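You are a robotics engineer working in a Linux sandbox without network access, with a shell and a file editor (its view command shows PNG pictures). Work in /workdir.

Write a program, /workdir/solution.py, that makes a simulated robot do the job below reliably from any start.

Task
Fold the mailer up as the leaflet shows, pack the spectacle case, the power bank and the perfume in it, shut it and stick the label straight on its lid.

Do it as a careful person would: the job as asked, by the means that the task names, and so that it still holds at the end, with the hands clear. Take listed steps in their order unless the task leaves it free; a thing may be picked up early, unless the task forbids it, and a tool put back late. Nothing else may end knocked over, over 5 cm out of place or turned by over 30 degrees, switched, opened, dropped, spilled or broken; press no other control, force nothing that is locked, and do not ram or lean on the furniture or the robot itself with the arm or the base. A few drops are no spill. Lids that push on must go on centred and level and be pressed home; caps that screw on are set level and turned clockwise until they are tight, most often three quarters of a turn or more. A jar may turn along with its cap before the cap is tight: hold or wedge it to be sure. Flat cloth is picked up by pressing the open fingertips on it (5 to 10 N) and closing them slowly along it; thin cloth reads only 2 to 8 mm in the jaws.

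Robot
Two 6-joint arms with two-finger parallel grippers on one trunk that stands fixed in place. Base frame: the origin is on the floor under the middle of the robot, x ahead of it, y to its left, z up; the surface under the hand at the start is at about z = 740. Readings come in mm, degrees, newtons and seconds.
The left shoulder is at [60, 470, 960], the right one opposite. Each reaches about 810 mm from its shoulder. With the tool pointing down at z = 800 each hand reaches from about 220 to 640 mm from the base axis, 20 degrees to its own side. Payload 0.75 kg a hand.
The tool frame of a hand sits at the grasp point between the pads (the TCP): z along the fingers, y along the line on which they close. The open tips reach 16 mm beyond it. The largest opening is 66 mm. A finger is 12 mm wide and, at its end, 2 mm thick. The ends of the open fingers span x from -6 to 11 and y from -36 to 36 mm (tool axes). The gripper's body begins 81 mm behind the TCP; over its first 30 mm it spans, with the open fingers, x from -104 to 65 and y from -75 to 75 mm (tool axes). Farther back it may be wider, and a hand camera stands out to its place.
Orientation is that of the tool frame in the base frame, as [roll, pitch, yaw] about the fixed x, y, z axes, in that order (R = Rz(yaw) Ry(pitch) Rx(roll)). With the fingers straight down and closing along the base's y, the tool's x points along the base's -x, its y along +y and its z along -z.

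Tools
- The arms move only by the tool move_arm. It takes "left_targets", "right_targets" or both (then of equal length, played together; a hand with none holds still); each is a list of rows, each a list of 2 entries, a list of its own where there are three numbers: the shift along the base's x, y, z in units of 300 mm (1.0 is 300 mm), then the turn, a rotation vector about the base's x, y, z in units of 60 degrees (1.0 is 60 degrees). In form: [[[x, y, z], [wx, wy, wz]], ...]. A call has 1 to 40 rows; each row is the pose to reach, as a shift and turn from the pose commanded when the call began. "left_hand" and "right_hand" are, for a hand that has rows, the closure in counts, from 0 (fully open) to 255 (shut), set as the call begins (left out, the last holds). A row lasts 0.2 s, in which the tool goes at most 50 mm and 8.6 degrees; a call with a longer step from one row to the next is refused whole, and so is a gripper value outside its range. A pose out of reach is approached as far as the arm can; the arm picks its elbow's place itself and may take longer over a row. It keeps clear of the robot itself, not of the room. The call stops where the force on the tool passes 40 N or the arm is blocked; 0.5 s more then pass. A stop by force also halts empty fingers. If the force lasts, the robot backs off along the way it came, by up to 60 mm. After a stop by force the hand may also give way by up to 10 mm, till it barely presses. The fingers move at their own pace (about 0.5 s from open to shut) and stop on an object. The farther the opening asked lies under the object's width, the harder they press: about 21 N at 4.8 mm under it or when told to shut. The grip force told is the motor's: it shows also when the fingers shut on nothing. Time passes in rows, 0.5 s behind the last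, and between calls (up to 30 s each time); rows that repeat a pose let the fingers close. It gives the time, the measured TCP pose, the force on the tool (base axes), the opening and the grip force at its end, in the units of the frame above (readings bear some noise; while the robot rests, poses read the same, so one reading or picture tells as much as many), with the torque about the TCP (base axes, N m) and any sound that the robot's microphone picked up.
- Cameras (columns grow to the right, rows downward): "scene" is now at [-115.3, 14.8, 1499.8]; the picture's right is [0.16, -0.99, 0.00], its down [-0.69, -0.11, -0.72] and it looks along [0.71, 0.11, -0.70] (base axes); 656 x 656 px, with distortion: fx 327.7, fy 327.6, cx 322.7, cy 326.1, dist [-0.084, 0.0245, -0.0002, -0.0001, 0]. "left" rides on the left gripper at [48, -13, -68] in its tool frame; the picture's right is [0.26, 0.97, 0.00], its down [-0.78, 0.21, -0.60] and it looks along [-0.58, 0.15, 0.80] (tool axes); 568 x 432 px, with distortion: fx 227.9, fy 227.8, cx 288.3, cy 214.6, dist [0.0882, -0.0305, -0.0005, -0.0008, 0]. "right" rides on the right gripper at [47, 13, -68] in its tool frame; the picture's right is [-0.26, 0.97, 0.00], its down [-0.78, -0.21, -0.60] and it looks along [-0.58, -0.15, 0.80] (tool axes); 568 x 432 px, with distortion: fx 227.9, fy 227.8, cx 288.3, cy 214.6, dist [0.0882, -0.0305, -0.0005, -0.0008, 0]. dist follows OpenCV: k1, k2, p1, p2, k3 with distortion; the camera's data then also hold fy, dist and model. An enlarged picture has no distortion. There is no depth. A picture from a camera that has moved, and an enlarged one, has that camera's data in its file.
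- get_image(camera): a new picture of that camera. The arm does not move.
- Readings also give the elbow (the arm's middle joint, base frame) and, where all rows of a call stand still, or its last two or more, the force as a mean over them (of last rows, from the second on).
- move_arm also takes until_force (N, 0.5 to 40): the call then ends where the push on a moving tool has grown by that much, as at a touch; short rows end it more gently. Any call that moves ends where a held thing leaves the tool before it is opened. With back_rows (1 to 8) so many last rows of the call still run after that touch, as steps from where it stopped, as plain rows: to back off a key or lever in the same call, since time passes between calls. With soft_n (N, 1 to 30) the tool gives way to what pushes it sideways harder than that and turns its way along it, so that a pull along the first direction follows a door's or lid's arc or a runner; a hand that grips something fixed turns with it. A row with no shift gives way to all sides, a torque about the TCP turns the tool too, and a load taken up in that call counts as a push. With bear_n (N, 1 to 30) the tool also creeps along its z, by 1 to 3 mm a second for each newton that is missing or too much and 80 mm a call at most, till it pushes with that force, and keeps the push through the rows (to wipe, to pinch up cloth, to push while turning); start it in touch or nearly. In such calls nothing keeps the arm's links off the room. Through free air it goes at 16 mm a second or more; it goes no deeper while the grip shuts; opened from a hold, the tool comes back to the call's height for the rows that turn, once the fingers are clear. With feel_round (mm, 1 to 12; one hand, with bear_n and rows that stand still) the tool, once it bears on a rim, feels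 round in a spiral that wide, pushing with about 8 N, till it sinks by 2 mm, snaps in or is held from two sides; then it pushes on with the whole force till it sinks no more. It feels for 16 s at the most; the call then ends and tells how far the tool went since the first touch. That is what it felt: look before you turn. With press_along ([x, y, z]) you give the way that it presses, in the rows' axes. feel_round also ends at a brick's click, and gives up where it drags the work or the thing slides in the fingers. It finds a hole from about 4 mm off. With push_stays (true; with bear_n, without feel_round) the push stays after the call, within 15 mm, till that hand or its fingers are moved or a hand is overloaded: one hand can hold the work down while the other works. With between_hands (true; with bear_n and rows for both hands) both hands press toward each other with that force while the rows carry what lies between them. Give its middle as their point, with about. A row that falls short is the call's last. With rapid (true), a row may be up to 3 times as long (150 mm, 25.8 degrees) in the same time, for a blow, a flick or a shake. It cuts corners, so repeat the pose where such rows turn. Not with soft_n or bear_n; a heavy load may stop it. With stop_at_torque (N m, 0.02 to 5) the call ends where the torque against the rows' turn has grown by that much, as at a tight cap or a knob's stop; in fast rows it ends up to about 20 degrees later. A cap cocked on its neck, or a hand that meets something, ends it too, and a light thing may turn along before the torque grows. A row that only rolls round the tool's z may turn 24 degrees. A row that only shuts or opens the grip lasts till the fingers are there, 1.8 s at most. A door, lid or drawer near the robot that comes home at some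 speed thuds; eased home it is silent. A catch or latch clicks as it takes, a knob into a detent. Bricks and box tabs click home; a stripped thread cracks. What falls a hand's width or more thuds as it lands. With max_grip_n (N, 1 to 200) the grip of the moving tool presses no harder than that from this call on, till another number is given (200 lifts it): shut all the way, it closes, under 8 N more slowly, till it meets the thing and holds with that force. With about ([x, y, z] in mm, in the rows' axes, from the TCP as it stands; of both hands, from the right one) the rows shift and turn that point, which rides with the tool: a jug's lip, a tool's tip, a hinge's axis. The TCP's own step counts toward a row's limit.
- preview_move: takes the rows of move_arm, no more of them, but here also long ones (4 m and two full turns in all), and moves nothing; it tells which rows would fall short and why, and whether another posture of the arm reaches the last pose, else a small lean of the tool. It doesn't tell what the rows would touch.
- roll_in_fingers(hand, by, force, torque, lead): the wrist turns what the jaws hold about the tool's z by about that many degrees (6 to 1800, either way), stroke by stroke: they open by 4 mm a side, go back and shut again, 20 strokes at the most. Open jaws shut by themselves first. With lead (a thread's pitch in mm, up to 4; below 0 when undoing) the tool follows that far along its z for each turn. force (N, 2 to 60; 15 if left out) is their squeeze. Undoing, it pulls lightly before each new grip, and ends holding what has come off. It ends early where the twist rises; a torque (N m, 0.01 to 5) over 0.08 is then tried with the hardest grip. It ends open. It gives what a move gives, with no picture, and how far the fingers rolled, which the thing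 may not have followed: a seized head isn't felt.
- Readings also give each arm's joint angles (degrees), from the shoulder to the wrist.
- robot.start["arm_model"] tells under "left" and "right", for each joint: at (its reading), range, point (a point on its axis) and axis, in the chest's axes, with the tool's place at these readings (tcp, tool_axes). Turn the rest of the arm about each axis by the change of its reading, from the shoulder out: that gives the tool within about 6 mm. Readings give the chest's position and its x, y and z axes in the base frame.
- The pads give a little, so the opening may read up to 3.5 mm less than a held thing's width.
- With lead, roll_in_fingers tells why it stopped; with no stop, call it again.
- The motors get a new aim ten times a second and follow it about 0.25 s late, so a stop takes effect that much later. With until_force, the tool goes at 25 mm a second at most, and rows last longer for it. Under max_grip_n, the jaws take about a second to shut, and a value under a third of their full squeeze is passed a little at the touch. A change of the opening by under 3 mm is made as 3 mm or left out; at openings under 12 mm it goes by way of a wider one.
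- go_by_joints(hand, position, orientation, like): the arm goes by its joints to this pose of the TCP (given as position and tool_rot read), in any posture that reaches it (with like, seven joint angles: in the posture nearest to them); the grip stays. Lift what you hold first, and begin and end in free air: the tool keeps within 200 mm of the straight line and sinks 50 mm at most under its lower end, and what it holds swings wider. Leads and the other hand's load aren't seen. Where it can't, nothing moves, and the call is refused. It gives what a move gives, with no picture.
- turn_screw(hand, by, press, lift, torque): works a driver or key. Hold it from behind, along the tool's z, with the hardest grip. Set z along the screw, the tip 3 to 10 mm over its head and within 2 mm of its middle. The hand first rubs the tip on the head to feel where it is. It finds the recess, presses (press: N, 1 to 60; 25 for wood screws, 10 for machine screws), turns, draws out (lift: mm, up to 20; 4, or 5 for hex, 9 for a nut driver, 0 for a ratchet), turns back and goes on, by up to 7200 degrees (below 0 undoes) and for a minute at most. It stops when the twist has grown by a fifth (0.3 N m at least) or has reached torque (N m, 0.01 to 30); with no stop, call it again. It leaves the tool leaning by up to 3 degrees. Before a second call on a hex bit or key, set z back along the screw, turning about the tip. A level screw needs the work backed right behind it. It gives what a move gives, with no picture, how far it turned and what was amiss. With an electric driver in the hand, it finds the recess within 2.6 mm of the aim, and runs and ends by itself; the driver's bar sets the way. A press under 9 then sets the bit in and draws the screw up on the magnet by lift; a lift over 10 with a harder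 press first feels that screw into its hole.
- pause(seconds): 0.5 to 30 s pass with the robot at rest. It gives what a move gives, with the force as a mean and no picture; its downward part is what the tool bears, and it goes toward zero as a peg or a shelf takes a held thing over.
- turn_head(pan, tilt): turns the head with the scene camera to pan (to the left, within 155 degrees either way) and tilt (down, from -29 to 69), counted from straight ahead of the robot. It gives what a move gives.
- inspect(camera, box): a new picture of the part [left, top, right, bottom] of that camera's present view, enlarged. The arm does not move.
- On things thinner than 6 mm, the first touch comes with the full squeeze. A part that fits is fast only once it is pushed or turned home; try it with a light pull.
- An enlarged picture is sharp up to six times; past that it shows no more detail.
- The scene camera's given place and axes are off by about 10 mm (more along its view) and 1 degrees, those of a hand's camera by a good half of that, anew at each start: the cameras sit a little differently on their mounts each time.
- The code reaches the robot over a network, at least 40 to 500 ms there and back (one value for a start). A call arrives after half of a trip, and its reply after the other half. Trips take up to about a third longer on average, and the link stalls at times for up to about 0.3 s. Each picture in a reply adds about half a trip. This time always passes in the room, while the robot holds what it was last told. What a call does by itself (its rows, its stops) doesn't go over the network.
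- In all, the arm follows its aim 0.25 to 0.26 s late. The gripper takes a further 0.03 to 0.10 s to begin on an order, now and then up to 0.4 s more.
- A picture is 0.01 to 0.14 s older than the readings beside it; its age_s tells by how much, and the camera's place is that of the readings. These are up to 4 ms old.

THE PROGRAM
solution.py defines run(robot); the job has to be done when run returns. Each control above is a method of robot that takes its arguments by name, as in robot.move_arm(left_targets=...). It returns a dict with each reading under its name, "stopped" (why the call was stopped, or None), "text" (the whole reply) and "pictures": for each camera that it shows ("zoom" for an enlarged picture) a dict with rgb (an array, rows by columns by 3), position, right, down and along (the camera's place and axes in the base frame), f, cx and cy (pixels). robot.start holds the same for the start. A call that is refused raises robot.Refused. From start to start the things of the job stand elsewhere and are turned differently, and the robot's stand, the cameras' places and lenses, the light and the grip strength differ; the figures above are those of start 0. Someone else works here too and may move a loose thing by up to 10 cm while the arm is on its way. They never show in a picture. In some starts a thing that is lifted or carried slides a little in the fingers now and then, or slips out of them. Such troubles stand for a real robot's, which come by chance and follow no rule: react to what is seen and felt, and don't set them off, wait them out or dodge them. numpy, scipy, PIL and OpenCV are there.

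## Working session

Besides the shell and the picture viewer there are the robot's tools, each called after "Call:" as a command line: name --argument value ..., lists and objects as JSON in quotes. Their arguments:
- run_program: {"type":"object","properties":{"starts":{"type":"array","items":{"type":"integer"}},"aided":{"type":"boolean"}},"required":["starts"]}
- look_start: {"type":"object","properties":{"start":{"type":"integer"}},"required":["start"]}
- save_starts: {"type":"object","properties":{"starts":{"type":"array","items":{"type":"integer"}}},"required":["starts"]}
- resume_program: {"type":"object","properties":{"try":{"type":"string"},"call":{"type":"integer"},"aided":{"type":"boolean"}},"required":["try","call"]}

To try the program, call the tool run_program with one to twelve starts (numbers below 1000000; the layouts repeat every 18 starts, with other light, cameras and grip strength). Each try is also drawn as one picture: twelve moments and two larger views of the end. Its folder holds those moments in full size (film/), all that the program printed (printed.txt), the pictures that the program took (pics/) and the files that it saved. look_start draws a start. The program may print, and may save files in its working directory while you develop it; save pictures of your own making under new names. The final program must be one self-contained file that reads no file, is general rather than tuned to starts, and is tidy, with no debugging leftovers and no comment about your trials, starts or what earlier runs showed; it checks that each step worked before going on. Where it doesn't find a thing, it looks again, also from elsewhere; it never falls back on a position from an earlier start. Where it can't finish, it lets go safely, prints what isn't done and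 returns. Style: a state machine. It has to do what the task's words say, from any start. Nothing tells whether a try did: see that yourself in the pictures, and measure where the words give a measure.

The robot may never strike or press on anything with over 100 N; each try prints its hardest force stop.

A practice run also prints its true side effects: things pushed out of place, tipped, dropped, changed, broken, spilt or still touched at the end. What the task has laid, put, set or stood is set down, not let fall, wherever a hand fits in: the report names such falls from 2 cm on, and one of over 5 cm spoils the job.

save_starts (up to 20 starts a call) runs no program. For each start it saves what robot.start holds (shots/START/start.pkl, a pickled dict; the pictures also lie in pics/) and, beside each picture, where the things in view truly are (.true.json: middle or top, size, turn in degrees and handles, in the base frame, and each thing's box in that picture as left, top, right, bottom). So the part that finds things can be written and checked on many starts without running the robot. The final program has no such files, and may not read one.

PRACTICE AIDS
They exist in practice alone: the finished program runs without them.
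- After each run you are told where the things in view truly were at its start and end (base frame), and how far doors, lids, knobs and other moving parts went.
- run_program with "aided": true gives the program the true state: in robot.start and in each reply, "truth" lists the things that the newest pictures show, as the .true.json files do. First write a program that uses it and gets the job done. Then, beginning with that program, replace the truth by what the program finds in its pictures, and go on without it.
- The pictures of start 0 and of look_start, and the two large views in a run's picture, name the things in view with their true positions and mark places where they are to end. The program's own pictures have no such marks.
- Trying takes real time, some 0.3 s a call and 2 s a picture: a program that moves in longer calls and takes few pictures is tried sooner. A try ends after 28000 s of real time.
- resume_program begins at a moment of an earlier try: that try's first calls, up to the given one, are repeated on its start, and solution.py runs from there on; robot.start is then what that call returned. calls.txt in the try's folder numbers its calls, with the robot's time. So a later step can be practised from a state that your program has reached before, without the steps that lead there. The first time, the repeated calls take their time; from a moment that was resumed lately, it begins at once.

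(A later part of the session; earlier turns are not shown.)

Call:
resume_program --try "082_start24" --call 298 --aided true

```text
start 24: the program ran to its end; ended at 677 s after 106 calls; force stops 0; side effects: lp box left side is still touched; lp box left inner is still touched; picture: runs/089_start24/film.png
truly, at the start (base frame, mm): mailer middle [369.0, 126.0, 741.0], turned -71.0 degrees; spectacle case middle [462.0, 477.0, 753.0], turned -73.0 degrees; mailer inside top [373.0, 127.0, 743.0], turned -71.0 degrees; power bank middle [581.0, 508.0, 750.0], turned 36.0 degrees; perfume middle [414.0, 356.0, 753.0], turned 7.0 degrees; label middle [566.0, -286.0, 815.0], turned -59.0 degrees; mailer right front ear middle [324.0, -17.0, 741.0], turned to -0.0 degrees (shut 90.0, open 0.0); mailer front wall middle [284.0, 97.0, 741.0], turned to 0.0 degrees (shut 90.0, open 0.0); mailer right outer wall middle [411.0, 3.0, 741.0], turned to -0.0 degrees (shut 90.0, open 0.0); mailer right wall top middle [422.0, -30.0, 741.0], turned to 0.0 degrees (shut 90.0, open 0.0); mailer right inner wall middle [433.0, -62.0, 741.0], turned to 0.0 degrees (shut 90.0, open 0.0); mailer left front ear middle [246.0, 212.0, 741.0], turned to -0.0 degrees (shut 90.0, open 0.0); mailer left inner wall middle [306.0, 315.0, 741.0], turned to 0.0 degrees (shut 90.0, open 0.0); mailer right back ear middle [493.0, 40.0, 741.0], turned to 0.0 degrees (shut 90.0, open 0.0); mailer left wall top middle [317.0, 282.0, 741.0], turned to 0.0 degrees (shut 90.0, open 0.0); mailer back wall middle [455.0, 155.0, 741.0], turned to -0.0 degrees (shut 90.0, open 0.0)
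truly, at the end (base frame, mm): mailer middle [394.0, 78.0, 742.0], turned -74.0 degrees; spectacle case middle [462.0, 477.0, 753.0], turned -73.0 degrees; mailer inside top [398.0, 79.0, 743.0], turned -74.0 degrees; power bank middle [581.0, 508.0, 750.0], turned 36.0 degrees; perfume middle [414.0, 356.0, 753.0], turned 7.0 degrees; label middle [566.0, -286.0, 815.0], turned -59.0 degrees; mailer left front ear middle [336.0, 160.0, 772.0], turned to 89.5 degrees (shut 90.0, open 0.0); mailer left inner wall middle [369.0, 166.0, 775.0], turned to 99.6 degrees (shut 90.0, open 0.0); mailer left outer wall middle [367.0, 172.0, 773.0], turned to 89.7 degrees (shut 90.0, open 0.0); mailer left wall top middle [368.0, 169.0, 805.0], turned to 80.8 degrees (shut 90.0, open 0.0); mailer left back ear middle [400.0, 178.0, 772.0], turned to 89.5 degrees (shut 90.0, open 0.0); mailer right wall top middle [420.0, -14.0, 805.0], turned to 80.1 degrees (shut 90.0, open 0.0); mailer right front ear middle [389.0, -23.0, 772.0], turned to 89.5 degrees (shut 90.0, open 0.0); mailer front wall middle [337.0, 61.0, 773.0], turned to 90.1 degrees (shut 90.0, open 0.0); mailer right outer wall middle [421.0, -17.0, 773.0], turned to 89.6 degrees (shut 90.0, open 0.0); mailer right inner wall middle [419.0, -10.0, 775.0], turned to 99.2 degrees (shut 90.0, open 0.0)
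truly, parts that move: mailer right front ear turns from 90 (shut) to 0 (open) degrees: -0 at the start, -77.6 to 160.8 on the way, 89.5 at the end; mailer front wall turns from 90 (shut) to 0 (open) degrees: 0 at the start, 0 to 161.2 on the way, 90.1 at the end; mailer right outer wall turns from 90 (shut) to 0 (open) degrees: -0 at the start, -3.7 to 90.4 on the way, 89.6 at the end; mailer right wall top turns from 90 (shut) to 0 (open) degrees: 0 at the start, 0 to 98.5 on the way, 80.1 at the end; mailer right inner wall turns from 90 (shut) to 0 (open) degrees: 0 at the start, 0 to 110 on the way, 99.2 at the end; mailer left front ear turns from 90 (shut) to 0 (open) degrees: -0 at the start, -77.6 to 158.2 on the way, 89.5 at the end; mailer left inner wall turns from 90 (shut) to 0 (open) degrees: 0 at the start, 0 to 110.1 on the way, 99.6 at the end; mailer right back ear turns from 90 (shut) to 0 (open) degrees: 0 at the start, -1.3 to 165.5 on the way, 89.5 at the end
```

```bash
cd /workdir/dev && cat job.py main.py dbg.py dev_st.py | cut -c1-220
```

```text
# ---------------------------------------------------------------- the state machine

# Where the mailer is to stand for each stage (x, y, turn), and the zones round it (x from, x to, y from, y to, in its
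# axes) that its flaps and the hands then need.
FLAPS, WALLS = (-56, 56, -228, 228), (-62, 70, -105, 105)
STANDS = {"back wall": ((315, 0, 20), (FLAPS, (59, 295, -140, 140))),
          "front wall": ((414, 10, -2), (FLAPS, (-110, 80, -240, 0))),
          "left side": ((390, -5, -16), (FLAPS, (-30, 60, 0, 275))),
          "right flap": ((390, 125, 16), (WALLS, (-20, 70, -344, 0))),
          "right roll": ((390, 75, 16), (WALLS, (-90, 20, -285, 0))),
          "packing": ((380, 20, 0), (WALLS,))}

# What a state does; and after trouble: the creases to look at, the part that a hand keeps hold of lest the mailer tip
# over, and the state in which to go on, if another.
State = namedtuple("State", "action creases held fallback", defaults=[None, None, None])


class Job(Labeller):
    """Each state does one step and checks it. After trouble the hands withdraw and the step is tried anew."""

    def __init__(self, robot):
        super().__init__(robot)
        self.stands = {}

    def do_plan(self):
        """Chooses places for the mailer that keep clear of the goods and the label's feeder."""
        edge = np.array([(a, b, 0) for t in np.linspace(-0.5, 0.5, 15) for s in (-0.5, 0.5) for a, b in ((t, s), (s, t))])
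        things = np.vstack([self.seek_good(good).at(edge * good.size) for good in GOODS]
                           + [self.seek_label().at(edge * [120, 118, 0] + [51, 0, 0])])
        self.park(*HANDS)

        def clearance(place, zones):
            x, y, _ = place.local(things).T
            return min(np.max([x0 - x, x - x1, y0 - y, y - y1], 0).min() for x0, x1, y0, y1 in zones)

        for stage, (usual, zones) in STANDS.items():
            places = [Place(*usual).changed((0, y, 0)) for y in sorted(range(-40, 61, 5), key=abs)]
            self.stands[stage] = max(places, key=lambda place: min(15, clearance(place, zones)))
            say('   stand', stage, self.stands[stage].origin, clearance(self.stands[stage], zones))

    def bring_blank(self, stage, *creases):
        """Drags the blank till it lies near its place."""
        for _ in range(3):
            if self.box.near(self.stands[stage], 14, 4):
                return
            self.drag(self.stands[stage])
            self.see(*creases)
        require(self.box.near(self.stands[stage], 30, 8), "the mailer does not slide")

    def bring_box(self, hand, grip, stage, force, *creases):
        """Slides the mailer to its place by the hand that pinches it."""
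        self.carry(hand, grip, self.stands[stage], force)
        self.see(*creases)
        require(self.box.near(self.stands[stage], 25, 7), "the mailer does not slide")

    def do_lid_edge(self):
        for _ in range(5):
            self.bring_blank("back wall", "lid")
            if self.angles["lid"] + self.angles["back"] >= 2.5:
                return
            self.lift_lid()
            self.see("lid")
        require(self.angles["lid"] >= 2.5, "the lid has fallen back flat")

    def do_back_wall(self):
        self.raise_back_wall()
        self.clear()
        self.expect({"back": (26, 70)})

    def do_front_edge(self):
        self.bring_blank("front wall", "back")
        for _ in range(4):
            if self.angles["front"] >= 9:
                return
            self.lift_front_wall()
            self.see("front", "back")
        require(self.angles["front"] >= 6, "the front wall has fallen back flat")

    def do_front_wall(self):
        self.raise_front_wall()
        self.clear()
        self.angles.update({f"{side} front ear": -41.0 for side in HANDS})
        self.expect({"front": (77, 104)}, "back", "left front ear", "right front ear")

    def do_front_ear(self, side):
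        hand, holder = self.pair(side)
        self.take_front_wall(holder)
        for gap in (15, 11, 7):
            self.fold_front_ear(hand, gap)
            self.expect({f"{side} front ear": (66, 108)}, "back")
            if self.angles[f"{side} front ear"] >= 86:
                return

    def do_back_ear(self, side):
        hand, holder = self.pair(side)
        self.take_front_wall(holder)
        self.fold_back_ear(hand, self.angles["back"])
        self.expect({f"{side} back ear": (68, 108)}, "back")

    def do_left_flap(self):
        holder, hinge, (point, R) = self.right, Crease((59, 45, 0), (-1, 0, 0), 0), self.wall_grip()

        def change_hold():
            self.leave_front_wall(holder)
            self.angles.update({"left outer": 90.0, "left top": 80.0})
            self.see("back")
            self.take_back_ear(holder)

        self.take_front_wall(holder)
        self.bring_box(holder, (point, R), "left side", 14, "back")
        self.raise_side(self.left, holder, (point, R), (hinge.carry(16, point), hinge.turn(16) @ R), 8, change_hold)
        self.expect({"left outer": (30, 70), "left top": (24, 70)})

    def do_left_roll(self):
        holder, heard = self.right, self.rig.clicks
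        self.take_back_ear(holder)
        self.seat_back_ear(holder)
        self.straighten_lid(self.left)
        self.draw_back_wall(holder, 68)
        self.roll_side(self.left, partial(self.right_back_wall, holder))
        self.latch(self.left, heard)
        self.leave_back_ear(holder)
        self.rolled("left")

    def do_right_flap(self):
        holder, hinge, (point, R) = self.left, Crease((0, 99.4, 0), (0, -1, 0), 0), self.roll_grip()
        self.take_roll(holder)
        self.bring_box(holder, (point, R), "right flap", 10, "back", "lid")
        self.raise_side(self.right, holder, (point, R), (hinge.carry(7, vec(*point)), self.roll_grip(10)[1]), 19, lambda: None)
        self.expect({"right outer": (30, 70), "right top": (24, 70)})

    def do_right_roll(self):
        heard = self.rig.clicks
        self.take_roll(self.left)
        self.bring_box(self.left, self.roll_grip(), "right roll", 14, "right outer", "right top")
        self.roll_side(self.right, lambda: None)
        self.latch(self.right, heard)
        self.leave_roll(self.right)
        self.rolled("right")

    def rolled(self, side):
        self.angles.update({"front": 90.0, "back": 90.0, f"{side} front ear": 90.0, f"{side} back ear": 90.0,
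                            f"{side} outer": 90.0, f"{side} top": 85.0, f"{side} inner": 95.0})

    def do_place(self):
        self.take_roll(self.left)
        self.carry(self.left, self.roll_grip(), self.stands["packing"], 4)
        self.leave_roll(self.left)
        self.clear()
        self.expect({"left outer": (80, 100), "right outer": (80, 100)}, "lid")
        self.park(*HANDS)

    def do_pack(self, good):
        put = self.take_good(good)
        self.put_good(good, put)
        for _ in range(2):
            aside = self.check_packed(good)
            say('   aside', aside)
            if abs(aside) + good.size[0] / 2 < 78 or good is not GOODS[-1]:
                return
            self.shift_packed(good, put, aside)

    def do_wing(self, side):
        hand, holder = self.pair(side)
        self.fold_wing(hand, holder, self.angles["lid"])
        self.clear()
        self.expect({f"{side} wing": (78, 108)}, "lid")

    def do_tuck(self):
        self.hold_rim(self.right)
        self.crease_tuck(self.left, self.angles["lid"])
        self.expect({"tuck": (28, 62)}, "lid")

    def do_shut(self):
        self.hold_rim(self.right)
        self.steer_tuck(self.left, self.angles["lid"], self.angles["tuck"])
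        self.right.let_go(130)
        self.holding["right"] = None
        self.clear()
        self.check_shut()

    def do_peel(self):
        self.park(*HANDS)
        self.peel_label()

    def do_lay(self):
        self.lay_label(*self.aim_label())

    def do_press(self):
        self.press_label()
        self.park(*HANDS)
        self.check_label()

    def pair(self, side):
        """The hand on a side and the other one."""
        return self.hands[::SIDE[side]]

    def withdraw(self, keep=(), held=None):
        """Lets go of everything, but for what the hands to keep are carrying and a part that is to stay held, and takes
        the hands off the mailer."""
        self.rig.take(self.robot.pause(seconds=1.5))
        if self.arms["left"].gap < 12:
            self.taken.pop("left", None)
        hands = [hand for hand in self.hands if not held or self.holding[hand.name] != held]
        for hand in hands:
            (p, R), name = hand.arm.pose(), hand.name
            hand.arm.trim = np.zeros(3)
            self.rig.go(name, (p, R))
            if name in self.taken:
                hand.rise(150, step=12)
                if name not in keep:
                    self.put_back(name)
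            elif p[2] < TABLE + 150:
                self.rig.grip(name, min(OPEN, hand.arm.gap + 20), max_grip_n=200)
                self.rig.go(name, (p - R[:, 2] * 30 + UP * 20, R), step=12)
                hand.rise(150, step=20)
            self.holding[name] = None
            self.rig.jump(name, hand.arm.aim)
        if self.box:
            self.clear(*[hand for hand in hands if hand.name not in self.taken])

    def recover(self, state):
        self.withdraw(["right"], state.held)
        if state.creases is not None:
            self.see(*state.creases)

    def states(self):
        """The states by name, in their order."""
        ears = (("front", self.do_front_ear), ("back", self.do_back_ear))
        return {
            "find the mailer": State(self.survey),
            "calibrate": State(self.calibrate, fallback="find the mailer"),
            "find the other things": State(self.do_plan),
            "lift the lid": State(self.do_lid_edge, ["lid"]),
            "raise the back wall": State(self.do_back_wall, ["back", "lid"], fallback="lift the lid"),
            "lift the front wall": State(self.do_front_edge, ["front", "back"]),
            "raise the front wall": State(self.do_front_wall, ["front", "back"], fallback="lift the front wall"),
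            **{f"fold the {side} {end} ear": State(partial(action, side), ["back", f"{side} {end} ear"], "front")
               for side in HANDS[::-1] for end, action in ears},
            "raise the left flap": State(self.do_left_flap, ["back", "left outer", "left top"], "front"),
            "roll the left wall": State(self.do_left_roll, ["back", "left outer", "left top", "left inner"], "ear"),
            "raise the right flap": State(self.do_right_flap, ["right outer", "right top"]),
            "roll the right wall": State(self.do_right_roll, ["right outer", "right top", "right inner"]),
            "place the mailer": State(self.do_place, ["lid"]),
            **{f"pack the {good.name}": State(partial(self.do_pack, good), ["lid"]) for good in GOODS},
            **{f"fold the {side} wing": State(partial(self.do_wing, side), ["lid", f"{side} wing"]) for side in HANDS},
            "fold the tuck": State(self.do_tuck, ["lid", "tuck"]),
            "shut the lid": State(self.do_shut, ["lid", "tuck"]),
            "peel the label": State(self.do_peel, []),
            "lay the label": State(self.do_lay),
            "press the label on": State(self.do_press),
        }

    def run(self, step="find the mailer"):
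        states, troubles, recovering = self.states(), Counter(), False
        order = [*states, "done"]
        while step != "done":
            try:
                if recovering:
                    self.recover(states[step])
                    step, recovering = states[step].fallback or step, False
                else:
                    self.enter(step)
                    states[step].action()
                    step = order[order.index(step) + 1]
            except (Trouble, self.robot.Refused) as trouble:
                say(f"TROUBLE {step}: {trouble}")
                self.mark('trouble', self.left)
                troubles[step] += 1
                recovering = True
                if troubles[step] >= TRIES:
                    with suppress(Trouble, self.robot.Refused):
                        self.withdraw()
                    print(f"Stopped, as {trouble}. Not done: " + ", ".join(order[order.index(step):-1]) + ".")
                    return
        print("The mailer is folded, packed, shut and labelled.")
TN={'front':'front wall','back':'back wall','lid':'lid','tuck':'tuck flap'}
for _s in HANDS: TN.update({f'{_s} front ear':f'{_s} front ear',f'{_s} back ear':f'{_s} back ear',f'{_s} outer':f'{_s} outer wall',f'{_s} top':f'{_s} wall top',f'{_s} inner':f'{_s} inner wall',f'{_s} wing':f'{_s} lid win
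def tru(n): t=TRUTH.get('mailer '+TN[n]); return '-' if not t else f"{t['now']:.0f}{'' if t['t']==NOW[0] else '?'}"
def _seen(j,sh,names,mis):
    LOG[-1].update(name='see '+j.state[-12:],shape=(vec(*sh.place.origin[:2],sh.place.angle),dict(sh.angles)),names=names)
    p=vec(*sh.place.origin[:2],sh.place.angle)
    say('   see',len(LOG)-1,p,p-true_place() if 'mailer' in TRUTH else '',f'{mis:.3f}',' '.join(f"{n}={sh.angles[n]:.0f}/{tru(n)}" for n in names),'tilt',TRUTH['mailer']['tilt'] if 'mailer' in TRUTH else '')
def _enter(j,state):
    j.state=state; n=j.entered=getattr(j,'entered',-1)+1
    if state==STOP_AT: raise SystemExit
    if j.box is not None and not j.__dict__.pop('fresh',0): checkpoint(str(n))
    say('##',n,state,NOW[0],angles()); save()
def _mark2(j,tag,h,off=TIP,**k):
    if 'mailer' not in TRUTH or j.box is None: return
    if 'label' in j.state:
        a=h.arm; j.rig.look('scene',a.point()*[1,1,0]+vec(0,40*(a.point()[1]>-150),820),100,name=tag); t=TRUTH['label']; say('  ',tag,'tip',a.point(),'F',a.force,'g',a.gap,'lab',vec(*t['centre']),t['yaw'],t['tilt'])
    elif tag in SKIP: say('  ',tag,h.name[0],h.where(off),'F',h.mirror*(j.box.R.T@h.arm.force),'g',h.arm.gap)
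    else: snap(tag,20,0,50,230); say('  ',tag,len(LOG)-1,h.name[0],h.where(off),'F',h.mirror*(j.box.R.T@h.arm.force),'g',h.arm.gap,angles(),true_mailer(),'t',TRUTH['mailer']['tilt'])
Job.seen=_seen; Job.enter=_enter; Job.mark=_mark2
@guarded
def run(robot):
    j=JOB[0]=Job(robot); state='find the mailer'
    if restore(j): state=globals().get('FROM') or j.state; j.fresh=1; j.entered-=1
    try: j.run(state)
    except SystemExit: pass
    say('END',j.state,angles())


# ---- development only
import pickle, base64, zlib, time
np.set_printoptions(precision=1,suppress=True,linewidth=200)
_out=open('out.txt','w'); LOG=[]; TRUTH={}; CALLS=[0]; NOW=[0]; JOB=[None]; RESUME=None
def say(*a): print(*[round(float(x),1) if isinstance(x,(float,np.floating)) else x for x in a],file=_out,flush=True)
def note(r):
    NOW[0]=r.get('t',NOW[0])
    for x in (r.get('truth') or []): TRUTH[x['name']]=dict(x,t=NOW[0])
class Spy:
    def __init__(s,robot): s._r=robot; s.start=robot.start; s.Refused=robot.Refused
    def __getattr__(s,name):
        f=getattr(s._r,name)
        def g(**k):
            CALLS[0]+=1
            r=f(**k); note(r)
            if r.get('stopped') and 'as much as was asked' not in r['stopped']: say('   STOP',CALLS[0],r['stopped'][:160])
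            if name=='move_arm':
                for line in r['text'].split('\n'):
                    if any(w in line for w in ('sound','click','short','thud','left the tool','itself')): say('   TEXT',CALLS[0],line[:200])
            return r
        return g
_look=Rig.look
def _logged(rig,camera,at=None,half=None,name=None):
    v=_look(rig,camera,at,half); j=JOB[0]
    LOG.append(dict(name=name or getattr(j,'state',''),cam=camera,call=CALLS[0],pic=dict(rgb=v.rgb,f=v.focal[0],fy=v.focal[1],cx=v.centre[0],cy=v.centre[1],dist=v.dist,position=v.pose[0],right=v.pose[1][:,0],down=v.pose[
       told=v.told,mount=getattr(v,'mount',None),truth=dict(TRUTH),now=NOW[0],q={h:a.q for h,a in rig.arms.items()},pose={h:a.pose() for h,a in rig.arms.items()},gap={h:a.gap for h,a in rig.arms.items()},errors={h:a.erro
       box=None if j is None or j.box is None else (*j.box.origin[:2],j.box.angle)))
    return v
Rig.look=_logged
def snap(name,X=0,Y=0,Z=40,half=190):
    j=JOB[0]; return j.rig.look('scene',j.box.at(X,Y,Z),half,name=str(name))
def save(): pickle.dump(LOG,open('log.pkl','wb'))
def angles(only=None):
    ab=lambda n:''.join(w[0] for w in n.split()[1:])+('' if n!='mailer lid' else 'id')
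    return ' '.join(f"{ab(n)}={t['now']:.0f}{'' if t['t']==NOW[0] else '?'}" for n,t in sorted(TRUTH.items()) if 'now' in t and (ab(n) in only.split() if only else abs(t['now'])>0.6))
def true_mailer():
    m=TRUTH['mailer']; return vec(m['centre'][0],m['centre'][1],m['yaw']+90)
def plain(x):
    if isinstance(x,View): return ('View',dict(x.__dict__,rgb=np.zeros(x.rgb.shape,np.uint8),light=None,brown=None,smooth=None))
    if type(x).__module__==Place.__module__ and hasattr(x,'__dict__'): return (type(x).__name__,{k:plain(v) for k,v in x.__dict__.items() if k not in('robot','reply')})
    if isinstance(x,dict): return {k:plain(v) for k,v in x.items()}
    if isinstance(x,list): return [plain(v) for v in x]
    return x
def unplain(x):
    if isinstance(x,tuple) and len(x)==2 and isinstance(x[0],str) and isinstance(x[1],dict):
        o=object.__new__(globals()[x[0]]); o.__dict__.update({k:unplain(v) for k,v in x[1].items()}); return o
    if isinstance(x,dict): return {k:unplain(v) for k,v in x.items()}
    if isinstance(x,list): return [unplain(v) for v in x]
    return x
def checkpoint(name):
    j=JOB[0]; j.rig.take(j.robot.pause(seconds=0.5))
    d=plain({k:v for k,v in j.__dict__.items() if k not in('robot','arms','left','right','hands')})
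    open(f'ck_{name}.txt','w').write(f"{CALLS[0]} "+base64.b64encode(zlib.compress(pickle.dumps((d,TRUTH)))).decode()); say('## checkpoint',name,CALLS[0],NOW[0])
def restore(j):
    if not RESUME: return False
    def far(r): return abs(max(x['t'] for x in pickle.loads(zlib.decompress(base64.b64decode(r.split()[1])))[1].values())-NOW[0])
    n,b=min(RESUME,key=far).split(); CALLS[0]=int(n); d,T=pickle.loads(zlib.decompress(base64.b64decode(b))); TRUTH.update(T); d=unplain(d)
    rig=d.pop('rig')
    for h in HANDS: j.arms[h].__dict__.update(rig.arms[h].__dict__)
    j.rig.__dict__.update({k:v for k,v in rig.__dict__.items() if k!='arms'}); j.__dict__.update(d)
    return True
def guarded(f):
    def run(robot):
        note(robot.start); t=time.time()
        try: f(Spy(robot))
        except Trouble as e: say('TROUBLE',e)
        except Exception:
            import traceback; say(traceback.format_exc()); print('EXC',traceback.format_exc()[-300:])
        save(); say('real',round(time.time()-t),'robot',NOW[0],'calls',CALLS[0])
    return run
def st(tag,h,off=TIP,names=None,at=(20,0,50,230)):
    j=JOB[0]; snap(tag,*at); say(tag,h.name[0],h.where(off),'F',h.mirror*(j.box.R.T@h.arm.force),'g',h.arm.gap,angles(names),true_mailer(),'t',TRUTH['mailer']['tilt'])
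def cam(tag,h,off=TIP,box=(150,60,450,290),names=None):
    j=JOB[0]; r=j.robot.inspect(camera=h.name,box=list(box)); LOG.append(dict(name=str(tag),pic=r['pictures']['zoom']))
def true_place():
    T=TRUTH; m=T['mailer']; c=np.array(m['centre'][:2]); a=m['yaw']+90; d=[]
    for n,(X,Y) in {'mailer left outer wall':(0,98),'mailer right outer wall':(0,-98),'mailer front wall':(-59,0),'mailer back wall':(59,0)}.items():
        if n in T and T[n]['t']==m['t']: p=np.array(T[n]['pivot'][:2])-c; d.append(wrap(np.degrees(np.arctan2(p[1],p[0])-np.arctan2(Y,X))-a))
    return vec(*c,a+np.clip(np.mean(d),-.5,.5) if d else a)
def truth_box(j):
    snap('truth',20,0,40,260); t=true_place()
    if not hasattr(j,'bias'): j.bias=vec(*j.box.origin[:2],j.box.angle)-t
    j.box=Place(*(t+j.bias)); say('box',t+j.bias,angles())
def now(name,default=0): return TRUTH['mailer '+name]['now']
SKIP=set()
def _mark(j,tag,h,off=TIP,**k):
    if tag not in SKIP or k: st(tag,h,off)
    for n,t in TRUTH.items():
        ab=''.join(w[0] for w in n.split()[1:])+('' if n!='mailer lid' else 'id')
        if ab in k and t['t']==NOW[0] and abs(t['now']-k[ab])>28: raise Trouble(f'{n} is {t["now"]}')
Folder.mark=_mark
```

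```bash
cd /workdir/dev && for r in 088_start16 089_start24; do echo == $r; sed 's/[a-z]*=[-0-9]*? //g' ../runs/$r/out.txt | cut -c1-230; done
```

```text
== 088_start16
## 11 raise the left flap 521.1 fw=90 lbe=87 lfe=88 rbe=87 rfe=88
   see 0 [390.3  -3.  -15.7] [ 3.3  3.  -0. ] 0.005 back=34/35 tilt 0
   under l [-10.1 214.5   9.2] F [ 0.7  0.9 -2.3] g 66.0
   down l [ -9.1 213.6  10.5] F [-0.4 -0.1 -2.3] g 66.0
   curled 1 l [-7.4 61.8 67.5] F [-3.8  3.7  6.7] g 65.8 fw=90 lbe=95 lfe=91 liw=37 low=90 lwt=61 rbe=87 rfe=88 row=1 [390.  -6. -16.] t 0
   see 2 [391.7  -4.6 -16.2] [1.7 1.4 0.5] 0.005 back=34/34 tilt 0
   took ear 3 r [54.4 97.2 41.4] F [-2.8  1.6  2.5] g 1.9 fw=90 lfe=90 liw=35 low=90 lwt=66 rbe=89 rfe=88 [389.  -7. -17.] t 0
   see 4 [391.7  -5.7 -16.4] [2.7 2.3 0.1] 0.009 left outer=53/90? left top=52/37 tilt 0
## checkpoint 12 312 576.7
## 12 roll the left wall 576.7 bw=34 liw=19 lwt=37 lid=7 rbe=90 rfe=88
   drawn 5 r [23.2 96.8 20.2] F [-1.7  0.4 22.5] g 1.9 bw=92 fw=90 liw=18 llw=-5 rbe=89 rfe=88 [389.  -8. -17.] t 0
   lid back 6 l [ 89.8  25.  154.8] F [-5.8  0.9  1. ] g 0.0 bw=92 lid=-12 rbe=80 rfe=74 [406.  -6. -26.] t 0
   lid free 7 l [ 19.8  25.5 147. ] F [ 4.5 -1.6 -2.2] g 0.0 bw=92 lid=-2 rbe=80 rfe=74 [406.  -6. -26.] t 0
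   drawn 8 r [32.  98.4 30. ] F [-0.1  2.9  3.5] g 1.9 bw=74 fw=90 liw=18 lwt=36 rbe=81 rfe=73 [406.  -7. -25.] t 0
   r112 l [-12.1 108.5  99.9] F [-4.   2.3  1.4] g 65.5
   drawn 9 r [ 29.7 100.3  22.5] F [ 1.6  5.6 29. ] g 2.1 lfe=89 liw=18 low=68 lwt=40 rbe=79 rfe=71 [407.  -8. -25.] t 0
   eased 10 r [31.1 99.7 24.6] F [-2.8  3.3  7.5] g 1.9 lfe=89 liw=18 low=68 lwt=40 rbe=81 rfe=71 [407.  -8. -25.] t 0
   r97 l [-12.6  76.6  94.9] F [-2.8  1.4  2.2] g 65.5
   r84 l [-11.7  60.1  81. ] F [-4.4  1.9  3.4] g 65.5
   r72 11 l [-12.9  77.1  71.3] F [ 1.7 -2.1  5.4] g 66.0 lbe=87 lfe=89 liw=32 low=79 lwt=71 rbe=81 rfe=71 [407.  -7. -24.] t 0
   r80 l [-13.1  59.1  76.1] F [ 0.3  1.1 -1.6] g 65.5
   roll l [-8.7 80.9 51.3] F [-0.2  0.4 -1.4] g 50.7
   roll l [-7.6 81.9 38.5] F [-4.1  3.3  3.8] g 40.6
   STOP 338 stopped in row 2 (left hand): the held thing left the tool; the commanded pose is now the measured one
   TEXT 338 stopped in row 2 (left hand): the held thing left the tool; the commanded pose is now the measured one
   roll l [-7.7 85.4 30.2] F [-2.8  3.1 -0.1] g 30.3
   roll l [-5.2 90.1 29.5] F [-4.4  3.1  3.7] g 18.6
   squeezed 12 l [-5.  93.  29.2] F [ 2.8 -2.5 -3.8] g 8.7 fw=82 lbe=90 lfe=90 liw=113 low=90 lwt=67 rbe=85 rfe=71 [407. -16. -21.] t 0
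   lean9 l [-4.5 95.2 29.3] F [1.9 0.2 0.3] g 10.2
   lean0 l [-7.  92.6 29.8] F [-4.9  3.1  2.1] g 8.5
   lean-9 l [-8.9 87.4 29.7] F [-5.3  4.2  9.6] g 9.9
   lean0 l [-9.3 88.5 29.4] F [ 1.9 -3.9  2.5] g 8.2
   lean12 l [-3.1 93.5 31.6] F [ 4.9 -3.1 -0.1] g 12.2
   lean0 l [-5.4 92.4 30.7] F [-4.6  3.1  3.6] g 8.4
   lean-9 l [-8.  85.3 30.3] F [-6.1  3.7 11.7] g 9.8
   lean0 l [-8.3 87.4 30.2] F [ 1.  -2.4  5.2] g 8.1
   lean12 l [-2.6 93.7 32.4] F [ 3.2 -1.6  0.8] g 11.8
   lean0 l [-4.3 93.1 31.4] F [-5.5  3.7  5. ] g 8.5
   lean-9 l [-6.4 88.6 30.9] F [-5.4  3.5 11.9] g 10.3
   lean0 l [-7.3 89.  30.5] F [ 3.4 -3.8  3.2] g 8.2
TROUBLE roll the left wall: the left wall's tabs do not click
   trouble 13 l [-7.3 89.  30.5] F [ 3.4 -3.8  3.2] g 8.2 fw=83 lbe=90 lfe=90 liw=118 low=90 lwt=62 rbe=87 rfe=71 [405. -18. -19.] t 1
   see 14 [398.7 -13.5 -16.6] [ 3.7  0.5 -0.5] 0.004 back=84/80 left outer=47/52? left top=89/40? left inner=28/71? tilt 2
## checkpoint 13 370 676.5
## 13 roll the left wall 676.5 bw=80 fw=83 lbe=87 lid=-1 rbe=89 rfe=71
   drawn 15 r [25.8 98.  24.1] F [ 0.6  0.6 23.9] g 1.9 bw=80 fw=84 lbe=87 lid=-1 rbe=86 rfe=69 [394. -15. -17.] t 0
   drawn 16 r [ 37.  100.5  35.6] F [-1.3  2.6  1.9] g 1.9 bw=52 fw=85 lbe=87 lid=-1 rbe=89 rfe=69 [382. -19. -13.] t 0
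   drawn 17 r [ 24.1 102.7  23.8] F [-0.8  6.  24.1] g 1.9 bw=81 fw=85 lbe=87 lid=-1 rbe=87 rfe=67 [382. -20. -12.] t 0
   drawn 18 r [37.3 93.7 35.2] F [-2.9  3.7  4.1] g 1.9 bw=52 fw=86 lbe=87 lid=-1 rbe=90 rfe=69 [399. -12. -21.] t 0
   drawn 19 r [23.6 94.3 23.9] F [ 0.3  2.3 20.3] g 1.9 bw=81 fw=86 lbe=87 lid=-1 rbe=88 rfe=67 [401. -12. -22.] t 0
   drawn 20 r [ 37.8 102.1  35.2] F [-1.3  2.6  3.1] g 1.9 bw=53 fw=87 lbe=87 lid=-1 rbe=88 rfe=69 [375. -23.  -8.] t 0
   drawn 21 r [ 24.8 105.3  23.6] F [-2.6  7.3 23.5] g 1.9 bw=81 fw=88 lbe=87 lid=-1 rbe=87 rfe=67 [375. -23.  -8.] t 0
TROUBLE roll the left wall: the back wall does not come up
   trouble 22 l [-117.3  290.4  159.5] F [ 1.6 -0.8 -0.5] g 28.1 bw=81 fw=88 lbe=87 lid=-1 rbe=87 rfe=67 [375. -23.  -8.] t 0
END roll the left wall liw=68 low=50 lwt=38 rbe=87 rfe=69
real 365 robot 718.8 calls 395
== 089_start24
## 11 raise the left flap 499.1 fw=90 lbe=86 lfe=88 rbe=88 rfe=88
   see 0 [390.   -3.4 -15.1] [-2.   4.6  0. ] 0.000 back=34/36 tilt 0
   under l [ -8.5 214.4  10.8] F [ 1.5  0.1 -2.3] g 66.0
   down l [ -7.9 214.   11.8] F [ 1.7  0.5 -3.1] g 66.0
   curled 1 l [-6.5 61.4 66.6] F [-3.2  3.8  7.1] g 65.8 bw=35 fw=90 lbe=95 lfe=90 liw=39 low=90 lwt=60 rbe=88 rfe=88 row=1 [393.  -9. -16.] t 0
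   see 2 [389.9  -5.7 -15.4] [-3.1  4.3  0.1] 0.000 back=32/34 tilt 0
   took ear 3 r [54.6 97.8 41.3] F [ 1.1 -0.5  5. ] g 1.8 bw=34 fw=90 lfe=90 liw=38 low=90 lwt=64 rbe=89 rfe=88 row=1 [393. -10. -16.] t 0
   see 4 [390.   -5.1 -15.3] [-2.   4.9 -0.2] 0.003 left outer=53/90? left top=52/36 tilt 0
## checkpoint 12 325 550.8
## 12 roll the left wall 550.8 bw=34 liw=20 lwt=36 lid=8 rbe=90 rfe=88 row=1
   drawn 5 r [23.6 98.8 18.2] F [-0.1 -0.5 19.8] g 2.1 bw=92 fw=90 liw=19 llw=-5 rbe=90 rfe=88 [392. -10. -16.] t 0
   lid back 6 l [ 85.   20.3 157.8] F [-7.1  2.2  1.9] g 0.0 bw=92 lid=-21 rbe=90 rfe=88 [392.  -9. -16.] t 0
   lid free 7 l [ 18.3  24.  149.3] F [ 3.5 -1.8 -1.4] g 0.0 bw=92 lid=-5 rbe=90 rfe=88 [393.  -9. -16.] t 0
   drawn 8 r [29.5 99.2 29. ] F [-1.5  4.8  2.8] g 2.1 bw=74 fw=90 liw=19 lwt=35 rbe=89 rfe=88 [392.  -9. -16.] t 0
   r112 l [-12.3 109.  104.5] F [-3.3  0.6  2.2] g 65.5
   drawn 9 r [22.6 99.2 17.1] F [ 0.   2.1 19.9] g 2.1 lbe=89 lfe=88 liw=19 low=61 lwt=36 rbe=90 rfe=88 [392.  -9. -16.] t 0
   eased 10 r [23.4 99.3 20. ] F [-0.   0.2  4.4] g 1.8 lbe=87 lfe=88 liw=19 low=61 lwt=36 rbe=90 rfe=88 [392.  -9. -16.] t 0
   r97 l [-13.   76.1 100. ] F [-2.   2.9  2.3] g 65.5
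   r84 l [-13.3  60.4  86. ] F [-2.7  2.4  2.6] g 65.5
   r72 11 l [-13.7  81.5  72.1] F [ 1.6 -0.9  3. ] g 65.8 lbe=86 lfe=88 liw=36 low=58 lwt=78 rbe=90 rfe=88 [391.  -9. -16.] t 0
   r80 l [-14.1  59.8  79.9] F [-0.3  0.6 -2.4] g 65.5
   roll l [-12.8  77.8  53.3] F [ 0.9 -0.2 -1. ] g 50.7
   roll l [-13.5  78.3  41.3] F [-2.9  1.7  2.6] g 41.1
   roll l [-12.8  82.   30.4] F [-4.3  1.7  4.5] g 31.2
   roll l [-10.7  85.7  29.4] F [-6.   3.1 11. ] g 22.1
   squeezed 12 l [-7.7 89.5 30.1] F [ 2.7 -2.  -0.5] g 17.2 fw=90 lbe=89 lfe=90 liw=86 low=89 lwt=82 rbe=89 rfe=88 [393.  -9. -16.] t 0
   lean9 l [-7.1 94.3 30.7] F [ 5.8 -3.9 -1.9] g 10.7
   lean0 l [-8.  95.9 30.1] F [-4.1  4.1  8.4] g 8.6
   TEXT 358 heard: click, click
   lean-9 l [-7.6 96.3 29.4] F [-3.8  4.8 15.8] g 10.4
## checkpoint 13 362 607.9
## 13 raise the right flap 607.9 bw=88 fw=90 lbe=90 lfe=90 liw=101 low=90 lwt=80 rfe=88
   see 13 [390.4 125.5  15.4] [-2.6  1.5  0.1] 0.000 back=87/88 lid=-1/-4 tilt 0
   under r [ -9.2 216.2   8.5] F [ 1.3 -0.3 -1.7] g 65.8
   down r [ -8.6 215.9   9.4] F [ 1.7  0.3 -2.1] g 65.8
   curled 14 r [-6.6 61.9 64.8] F [-4.9  2.9  3.5] g 65.5 fw=90 lbe=90 lfe=90 liw=100 low=90 lwt=80 rfe=90 riw=10 row=90 rwt=91 [392. 124.  14.] t 0
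   see 15 [389.6 125.8  13.9] [-2.4  1.8  0.2] 0.000 right outer=46/90? right top=47/91? tilt 0
## checkpoint 14 380 642.0
## 14 roll the right wall 642.0 bw=88 fw=90 lbe=90 lfe=90 liw=100 low=90 lwt=80 riw=2 rwt=91?
   see 16 [391.7  79.4  16. ] [-2.3  2.4 -0.2] 0.001 right outer=44/90? right top=47/91? tilt 0
   r112 r [-10.1 110.9 101.9] F [-3.9  1.3  1.2] g 65.8
   r97 r [-11.3  77.1  96.3] F [-3.6  2.8  1.8] g 65.8
   r84 r [-10.8  61.1  82.7] F [-3.1  2.   3.1] g 65.8
   r72 17 r [-11.7  80.3  71.3] F [ 1.6 -2.8  4.5] g 66.0 lbe=90 lfe=90 liw=100 low=90 lwt=80 rbe=87 rfe=88 riw=8 row=69 rwt=97 [394.  77.  16.] t 0
   r80 r [-11.6  60.5  78.8] F [-4.1  2.9  2.6] g 65.8
   roll r [-6.4 82.5 49.2] F [0.9 0.8 1.6] g 51.0
   roll r [-8.  81.4 39.6] F [-3.4  1.6  3.7] g 43.4
   roll r [-7.1 86.5 28.2] F [-1.7  2.6  3.9] g 29.4
   roll r [-5.8 89.3 26.3] F [-3.   3.9  8.4] g 22.9
   squeezed 18 r [-6.1 92.8 27.5] F [ 2.4 -3.7 -0.3] g 15.1 lbe=90 lfe=90 liw=100 low=90 lwt=80 rbe=90 rfe=90 riw=97 row=89 rwt=75 [394.  78.  16.] t 0
   lean9 r [-5.3 94.6 27.5] F [ 5.4 -5.9  0.5] g 10.9
   lean0 r [-6.1 95.7 26.7] F [-3.6  3.3  8.2] g 8.3
   TEXT 400 heard: click, click
   lean-9 r [-5.7 96.6 25.6] F [-4.4  6.2 16. ] g 10.4
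END place the mailer fw=90 lbe=90 lfe=90 liw=100 low=90 lwt=81 rfe=90 riw=99 row=90 rwt=80
real 379 robot 676.7 calls 404
```

```bash
cd /workdir/dev && grep -n -A16 "def straighten_lid" old/fold_082.py; grep -n -A14 "def do_left_roll" old/job_082.py; for s in 3 16 19 20 23 24 32 33; do echo == $s; sed 's/[a-z]*=[-0-9]*? //g' ../runs/082_start$s/out.txt | awk '/## [0-9]+ roll the left wall/{p=1} /## [0-9]+ roll the right wall/{p=0} p' | grep -v "checkpoint\|   r[0-9]* \|   roll \|lean" | head -9 | cut -c1-200; done
```

```text
359:    def straighten_lid(self, hand):
360-        """Rocks the hand that pinches a roll back, so that its motor bends the lid out of the other side flap's way."""
361-        hand.go(self.roll_grip(0, 5), turn=4, rest=1, push=-8 * UP)
362-        self.mark('lid back', hand)
363-        hand.go(self.roll_grip(), turn=4, push=-8 * UP)
364-        self.angles["lid"] = 0.0
365-
366-    def take_roll(self, hand):
367-        if self.holding[hand.name] != "roll":
368-            point, R = self.roll_grip()
369-            hand.travel((point - R[:, 2] * 80 + vec(0, 50, 10), R), (point - R[:, 2] * 65, R), (point, R), grip=36)
370-            hand.settle()
371-            self.rig.grip(hand.name, SHUT)
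372-            hand.go((point, R), push=-8 * UP)
373-            self.holding[hand.name] = "roll"
374-
375-    def leave_roll(self, hand):
113:    def do_left_roll(self):
114-        holder, heard = self.right, self.rig.clicks
115-        self.take_back_ear(holder)
116-        self.draw_back_wall(holder, 68)
117-        self.roll_side(self.left, lambda: self.draw_back_wall(holder, 88))
118-        self.latch(self.left, heard)
119-        self.straighten_lid(self.left)
120-        self.leave_back_ear(holder)
121-        self.rolled("left")
122-
123-    def do_right_flap(self):
124-        holder, hinge, (point, R) = self.left, Crease((0, 99.4, 0), (0, -1, 0), 0), self.roll_grip()
125-        self.take_roll(holder)
126-        self.bring_box(holder, (point, R), "right flap", 10, "back", "lid")
127-        self.raise_side(self.right, holder, (point, R), (hinge.carry(7, vec(*point)), self.roll_grip(10)[1]), 19, lambda: None)
== 3
## 12 roll the left wall 431.9 bw=32 fw=90 liw=21 lwt=40 rbe=90 rfe=87
   drawn r [29.1 98.6 26.2] F [ 3.2 -5.2  5.5] g 2.1
   drawn r [ 20.9 100.1  12.8] F [ 0.5 -0.2 21. ] g 2.1
   squeezed 50 l [-7.6 92.6 25.5] F [-0.4 -2.3  3.6] g 8.6 fw=90 lbe=90 lfe=90 liw=110 low=90 lwt=70 rbe=88 rfe=87 [385.  -9. -17.] t 0
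   TEXT 301 heard: click, click
   lid back 51 l [-12.3  92.6  18. ] F [-6.7  4.5  6.4] g 8.4 bw=84 lbe=90 lfe=90 liw=100 low=90 lwt=80 rbe=88 rfe=87 [384.  -8. -16.] t 0
## 13 raise the right flap 468.6 bw=86 fw=90 lbe=90 lfe=90 liw=100 low=90 lwt=80 rbe=83 rfe=87
   see 52 [389.3 128.1  16.6] [-0.7 -0.9  0.1] 0.013 back=86/86 lid=1/-2 tilt 0
   under r [-10.  215.9   8.3] F [ 1.6 -0.1 -1.9] g 65.9
== 16
## 12 roll the left wall 578.0 bw=34 liw=21 lwt=36 lid=7 rbe=90 rfe=88
   drawn r [31.4 97.9 29.3] F [ 1.8 -1.  10.2] g 1.9
   drawn r [22.3 98.3 14.2] F [ 0.7 -0.9 21.1] g 1.9
   STOP 324 stopped in row 2 (left hand): the held thing left the tool; the commanded pose is now the measured one
   TEXT 324 stopped in row 2 (left hand): the held thing left the tool; the commanded pose is now the measured one
   squeezed 53 l [ 0.6 84.5 45.5] F [ 2.1 -2.5  3.6] g 19.3 bw=90 lbe=90 lfe=90 liw=141 low=90 lwt=11 rbe=89 rfe=88 row=1 [385.  -9. -17.] t 0
TROUBLE roll the left wall: the left wall's tabs do not click
   trouble 54 l [-3.5 91.3 33. ] F [ 5.9 -5.2  1.2] g 7.9 bw=91 lbe=90 lfe=90 liw=120 low=90 lwt=60 rbe=87 rfe=88 [387.  -9. -18.] t 0
   see 55 [389.8  -8.3 -17.9] [ 2.8  0.7 -0.1] 0.027 back=82/91 left outer=46/52? left top=92/29? left inner=15/80? tilt 0
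== 19
## 12 roll the left wall 542.7 bw=34 fw=89 liw=24 lwt=35 rbe=88 rfe=88
   drawn r [30.8 96.9 28.9] F [ 1.5 -3.5  8.6] g 1.8
   drawn r [20.8 97.8 11.4] F [ 1.8 -4.6 17.2] g 1.8
   squeezed 55 l [-7.1 93.3 26.4] F [ 3.9 -3.5 -1.2] g 8.4 lbe=90 lfe=90 liw=110 low=90 lwt=70 rbe=86 rfe=88 [384.   3. -16.] t 0
   TEXT 346 heard: click, click
   lid back 56 l [-10.9  93.4  20.5] F [-4.3  2.4  3.6] g 8.4 lbe=90 lfe=90 liw=100 low=90 lwt=80 rbe=86 rfe=88 [383.   4. -16.] t 0
## 13 raise the right flap 582.8 bw=90 fw=89 lbe=90 lfe=90 liw=100 llw=3 low=90 lwt=80 rfe=88
   see 57 [392.2 128.1  16.6] [ 4.2 -8.9 -0.4] 0.011 back=91/90 lid=-4/-5 tilt 0
   under r [ -9.1 213.8  10.2] F [ 0.4 -0.3 -2. ] g 66.0
== 20
## 13 roll the left wall 574.5 bw=34 fw=90 liw=22 lwt=36 rbe=88 rfe=87
   drawn r [30.1 99.9 27.2] F [ 2.2 -2.6  5.7] g 1.9
   drawn r [ 22.4 100.8  12.6] F [ 1.  -0.2 19. ] g 2.1
   squeezed 57 l [-8.5 83.  29. ] F [ 1.5 -4.   0.6] g 16.9 fw=90 lbe=90 lfe=90 liw=90 low=89 lwt=79 rbe=88 rfe=87 [388. -18. -16.] t 0
   TEXT 372 heard: click, click
   lid back 58 l [-9.6 86.8 25.2] F [-5.2  2.4  9.3] g 8.5 lbe=90 lfe=90 liw=100 low=90 lwt=80 rbe=88 rfe=87 [388. -18. -16.] t 0
## 14 raise the right flap 613.3 bw=86 fw=90 lbe=90 lfe=90 liw=100 llw=5 low=90 lwt=80 rfe=87
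   see 59 [389.8 124.5  15.5] [ 4.8 -7.5 -0.5] 0.009 back=86/86 lid=0/-2 tilt 0
   under r [-11.9 214.3   9.7] F [-2.  -0.6 -1.4] g 66.0
== 23
## 12 roll the left wall 465.8 bw=33 fw=90 liw=19 lwt=39 rbe=90 rfe=82
   drawn r [31.4 99.  26.5] F [ 2.4 -3.7  7. ] g 1.6
   drawn r [29.  99.8 21.5] F [ 1.   2.6 31. ] g 2.0
   drawn r [ 26.5 103.8  20.6] F [-0.1  4.5 30.7] g 2.0
   drawn r [29.6 97.2 19.9] F [-0.7  4.2 32.4] g 2.0
   STOP 327 stopped in row 2 (right hand): the force on the tool passed its limit at 44 N (the readings are from after the stop); the commanded pose is now the measured one
TROUBLE roll the left wall: stopped in row 2 (right hand): the force on the tool passed its limit at 44 N (the readings are from after the stop); the commanded pose is now the measured one
   trouble 53 l [-1.  75.4 60.1] F [0.  0.9 0.7] g 44.0 bw=68 lbe=98 lfe=91 liw=53 low=90 lwt=46 rbe=91 rfe=78 [384.  -6. -15.] t 0
   see 54 [386.3   0.4 -14.9] [2.3 6.4 0.6] 0.006 back=71/68 left outer=50/53? left top=57/39? left inner=11/26? tilt 0
== 24
## 12 roll the left wall 550.9 bw=34 liw=19 lwt=36 lid=8 rbe=90 rfe=88
   drawn r [33.  98.4 28.4] F [ 2.7 -2.7  9.1] g 1.8
   drawn r [24.  98.8 13.3] F [ 2.  -2.4 18.6] g 1.8
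   STOP 336 stopped in row 2 (left hand): the held thing left the tool; the commanded pose is now the measured one
   TEXT 336 stopped in row 2 (left hand): the held thing left the tool; the commanded pose is now the measured one
   squeezed 53 l [ 0.  86.9 41.7] F [ 4.  -3.1  2.6] g 18.2 bw=90 lbe=90 lfe=90 liw=132 llw=29 low=90 lwt=31 rbe=90 rfe=88 [393.  -9. -16.] t 0
TROUBLE roll the left wall: the left wall's tabs do not click
   trouble 54 l [-2.  94.2 32.3] F [ 4.9 -3.7  2.7] g 8.1 bw=91 lbe=90 lfe=90 liw=119 low=90 lwt=60 rbe=88 rfe=88 [393.  -7. -17.] t 0
   see 55 [390.9  -4.  -17.1] [-2.1  3.   0.1] 0.015 back=81/91 left outer=50/52? left top=92/35? left inner=15/75? tilt 0
== 32
## 12 roll the left wall 460.7 bw=34 fw=90 liw=25 lwt=36 rbe=90 rfe=88
   drawn r [ 29.6 100.1  27.4] F [ 1.4 -3.1  6.4] g 1.8
   drawn r [ 21.2 100.7  13.5] F [-1.   3.3 23.1] g 1.9
   squeezed 50 l [-11.   89.7  25.2] F [ 3.  -2.3 -1.2] g 8.2 bw=86 lbe=90 lfe=90 liw=109 low=90 lwt=71 rbe=89 rfe=88 [374. -24. -15.] t 0
   TEXT 290 heard: click, click
   lid back 51 l [-13.8  91.2  19.7] F [-5.1  2.   4.4] g 8.2 bw=86 lbe=90 lfe=90 liw=100 low=90 lwt=80 rbe=89 rfe=88 [372. -22. -15.] t 0
## 13 raise the right flap 500.2 bw=86 fw=90 lbe=90 lfe=90 liw=100 low=90 lwt=80 rbe=84 rfe=88
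   see 52 [386.  126.5  15.9] [ 8.  -2.5 -0.6] 0.017 back=86/86 lid=1/-2 tilt 0
   under r [ -9.5 214.3   8.5] F [-0.1  0.1 -1.2] g 66.0
== 33
## 12 roll the left wall 530.9 bw=33 fw=84 liw=23 lwt=37 rbe=89 rfe=88
   drawn r [30.2 99.8 27. ] F [ 1.5 -2.4  5.8] g 2.0
   drawn r [ 22.6 100.5  13.7] F [ 1.5 -1.1 19. ] g 2.0
   squeezed 54 l [-11.   92.6  24.4] F [ 2.1 -2.4  0. ] g 8.5 fw=84 lbe=90 lfe=90 liw=109 low=90 lwt=71 rbe=88 rfe=88 [385. -39. -19.] t 0
   TEXT 332 heard: click, click
   lid back 55 l [-14.   93.1  19.1] F [-5.   2.6  4.8] g 8.2 fw=87 lbe=90 lfe=90 liw=100 low=90 lwt=80 rbe=88 rfe=88 [384. -38. -19.] t 0
## 13 raise the right flap 572.6 bw=86 fw=87 lbe=90 lfe=90 liw=100 low=90 lwt=80 rbe=85 rfe=88
   see 56 [392.2 127.7  16.4] [-3.8  1.7  1.2] 0.019 back=85/86 lid=1/-2 tilt 0
   under r [-11.8 213.   10. ] F [-1.4 -0.1 -1.7] g 65.7
```

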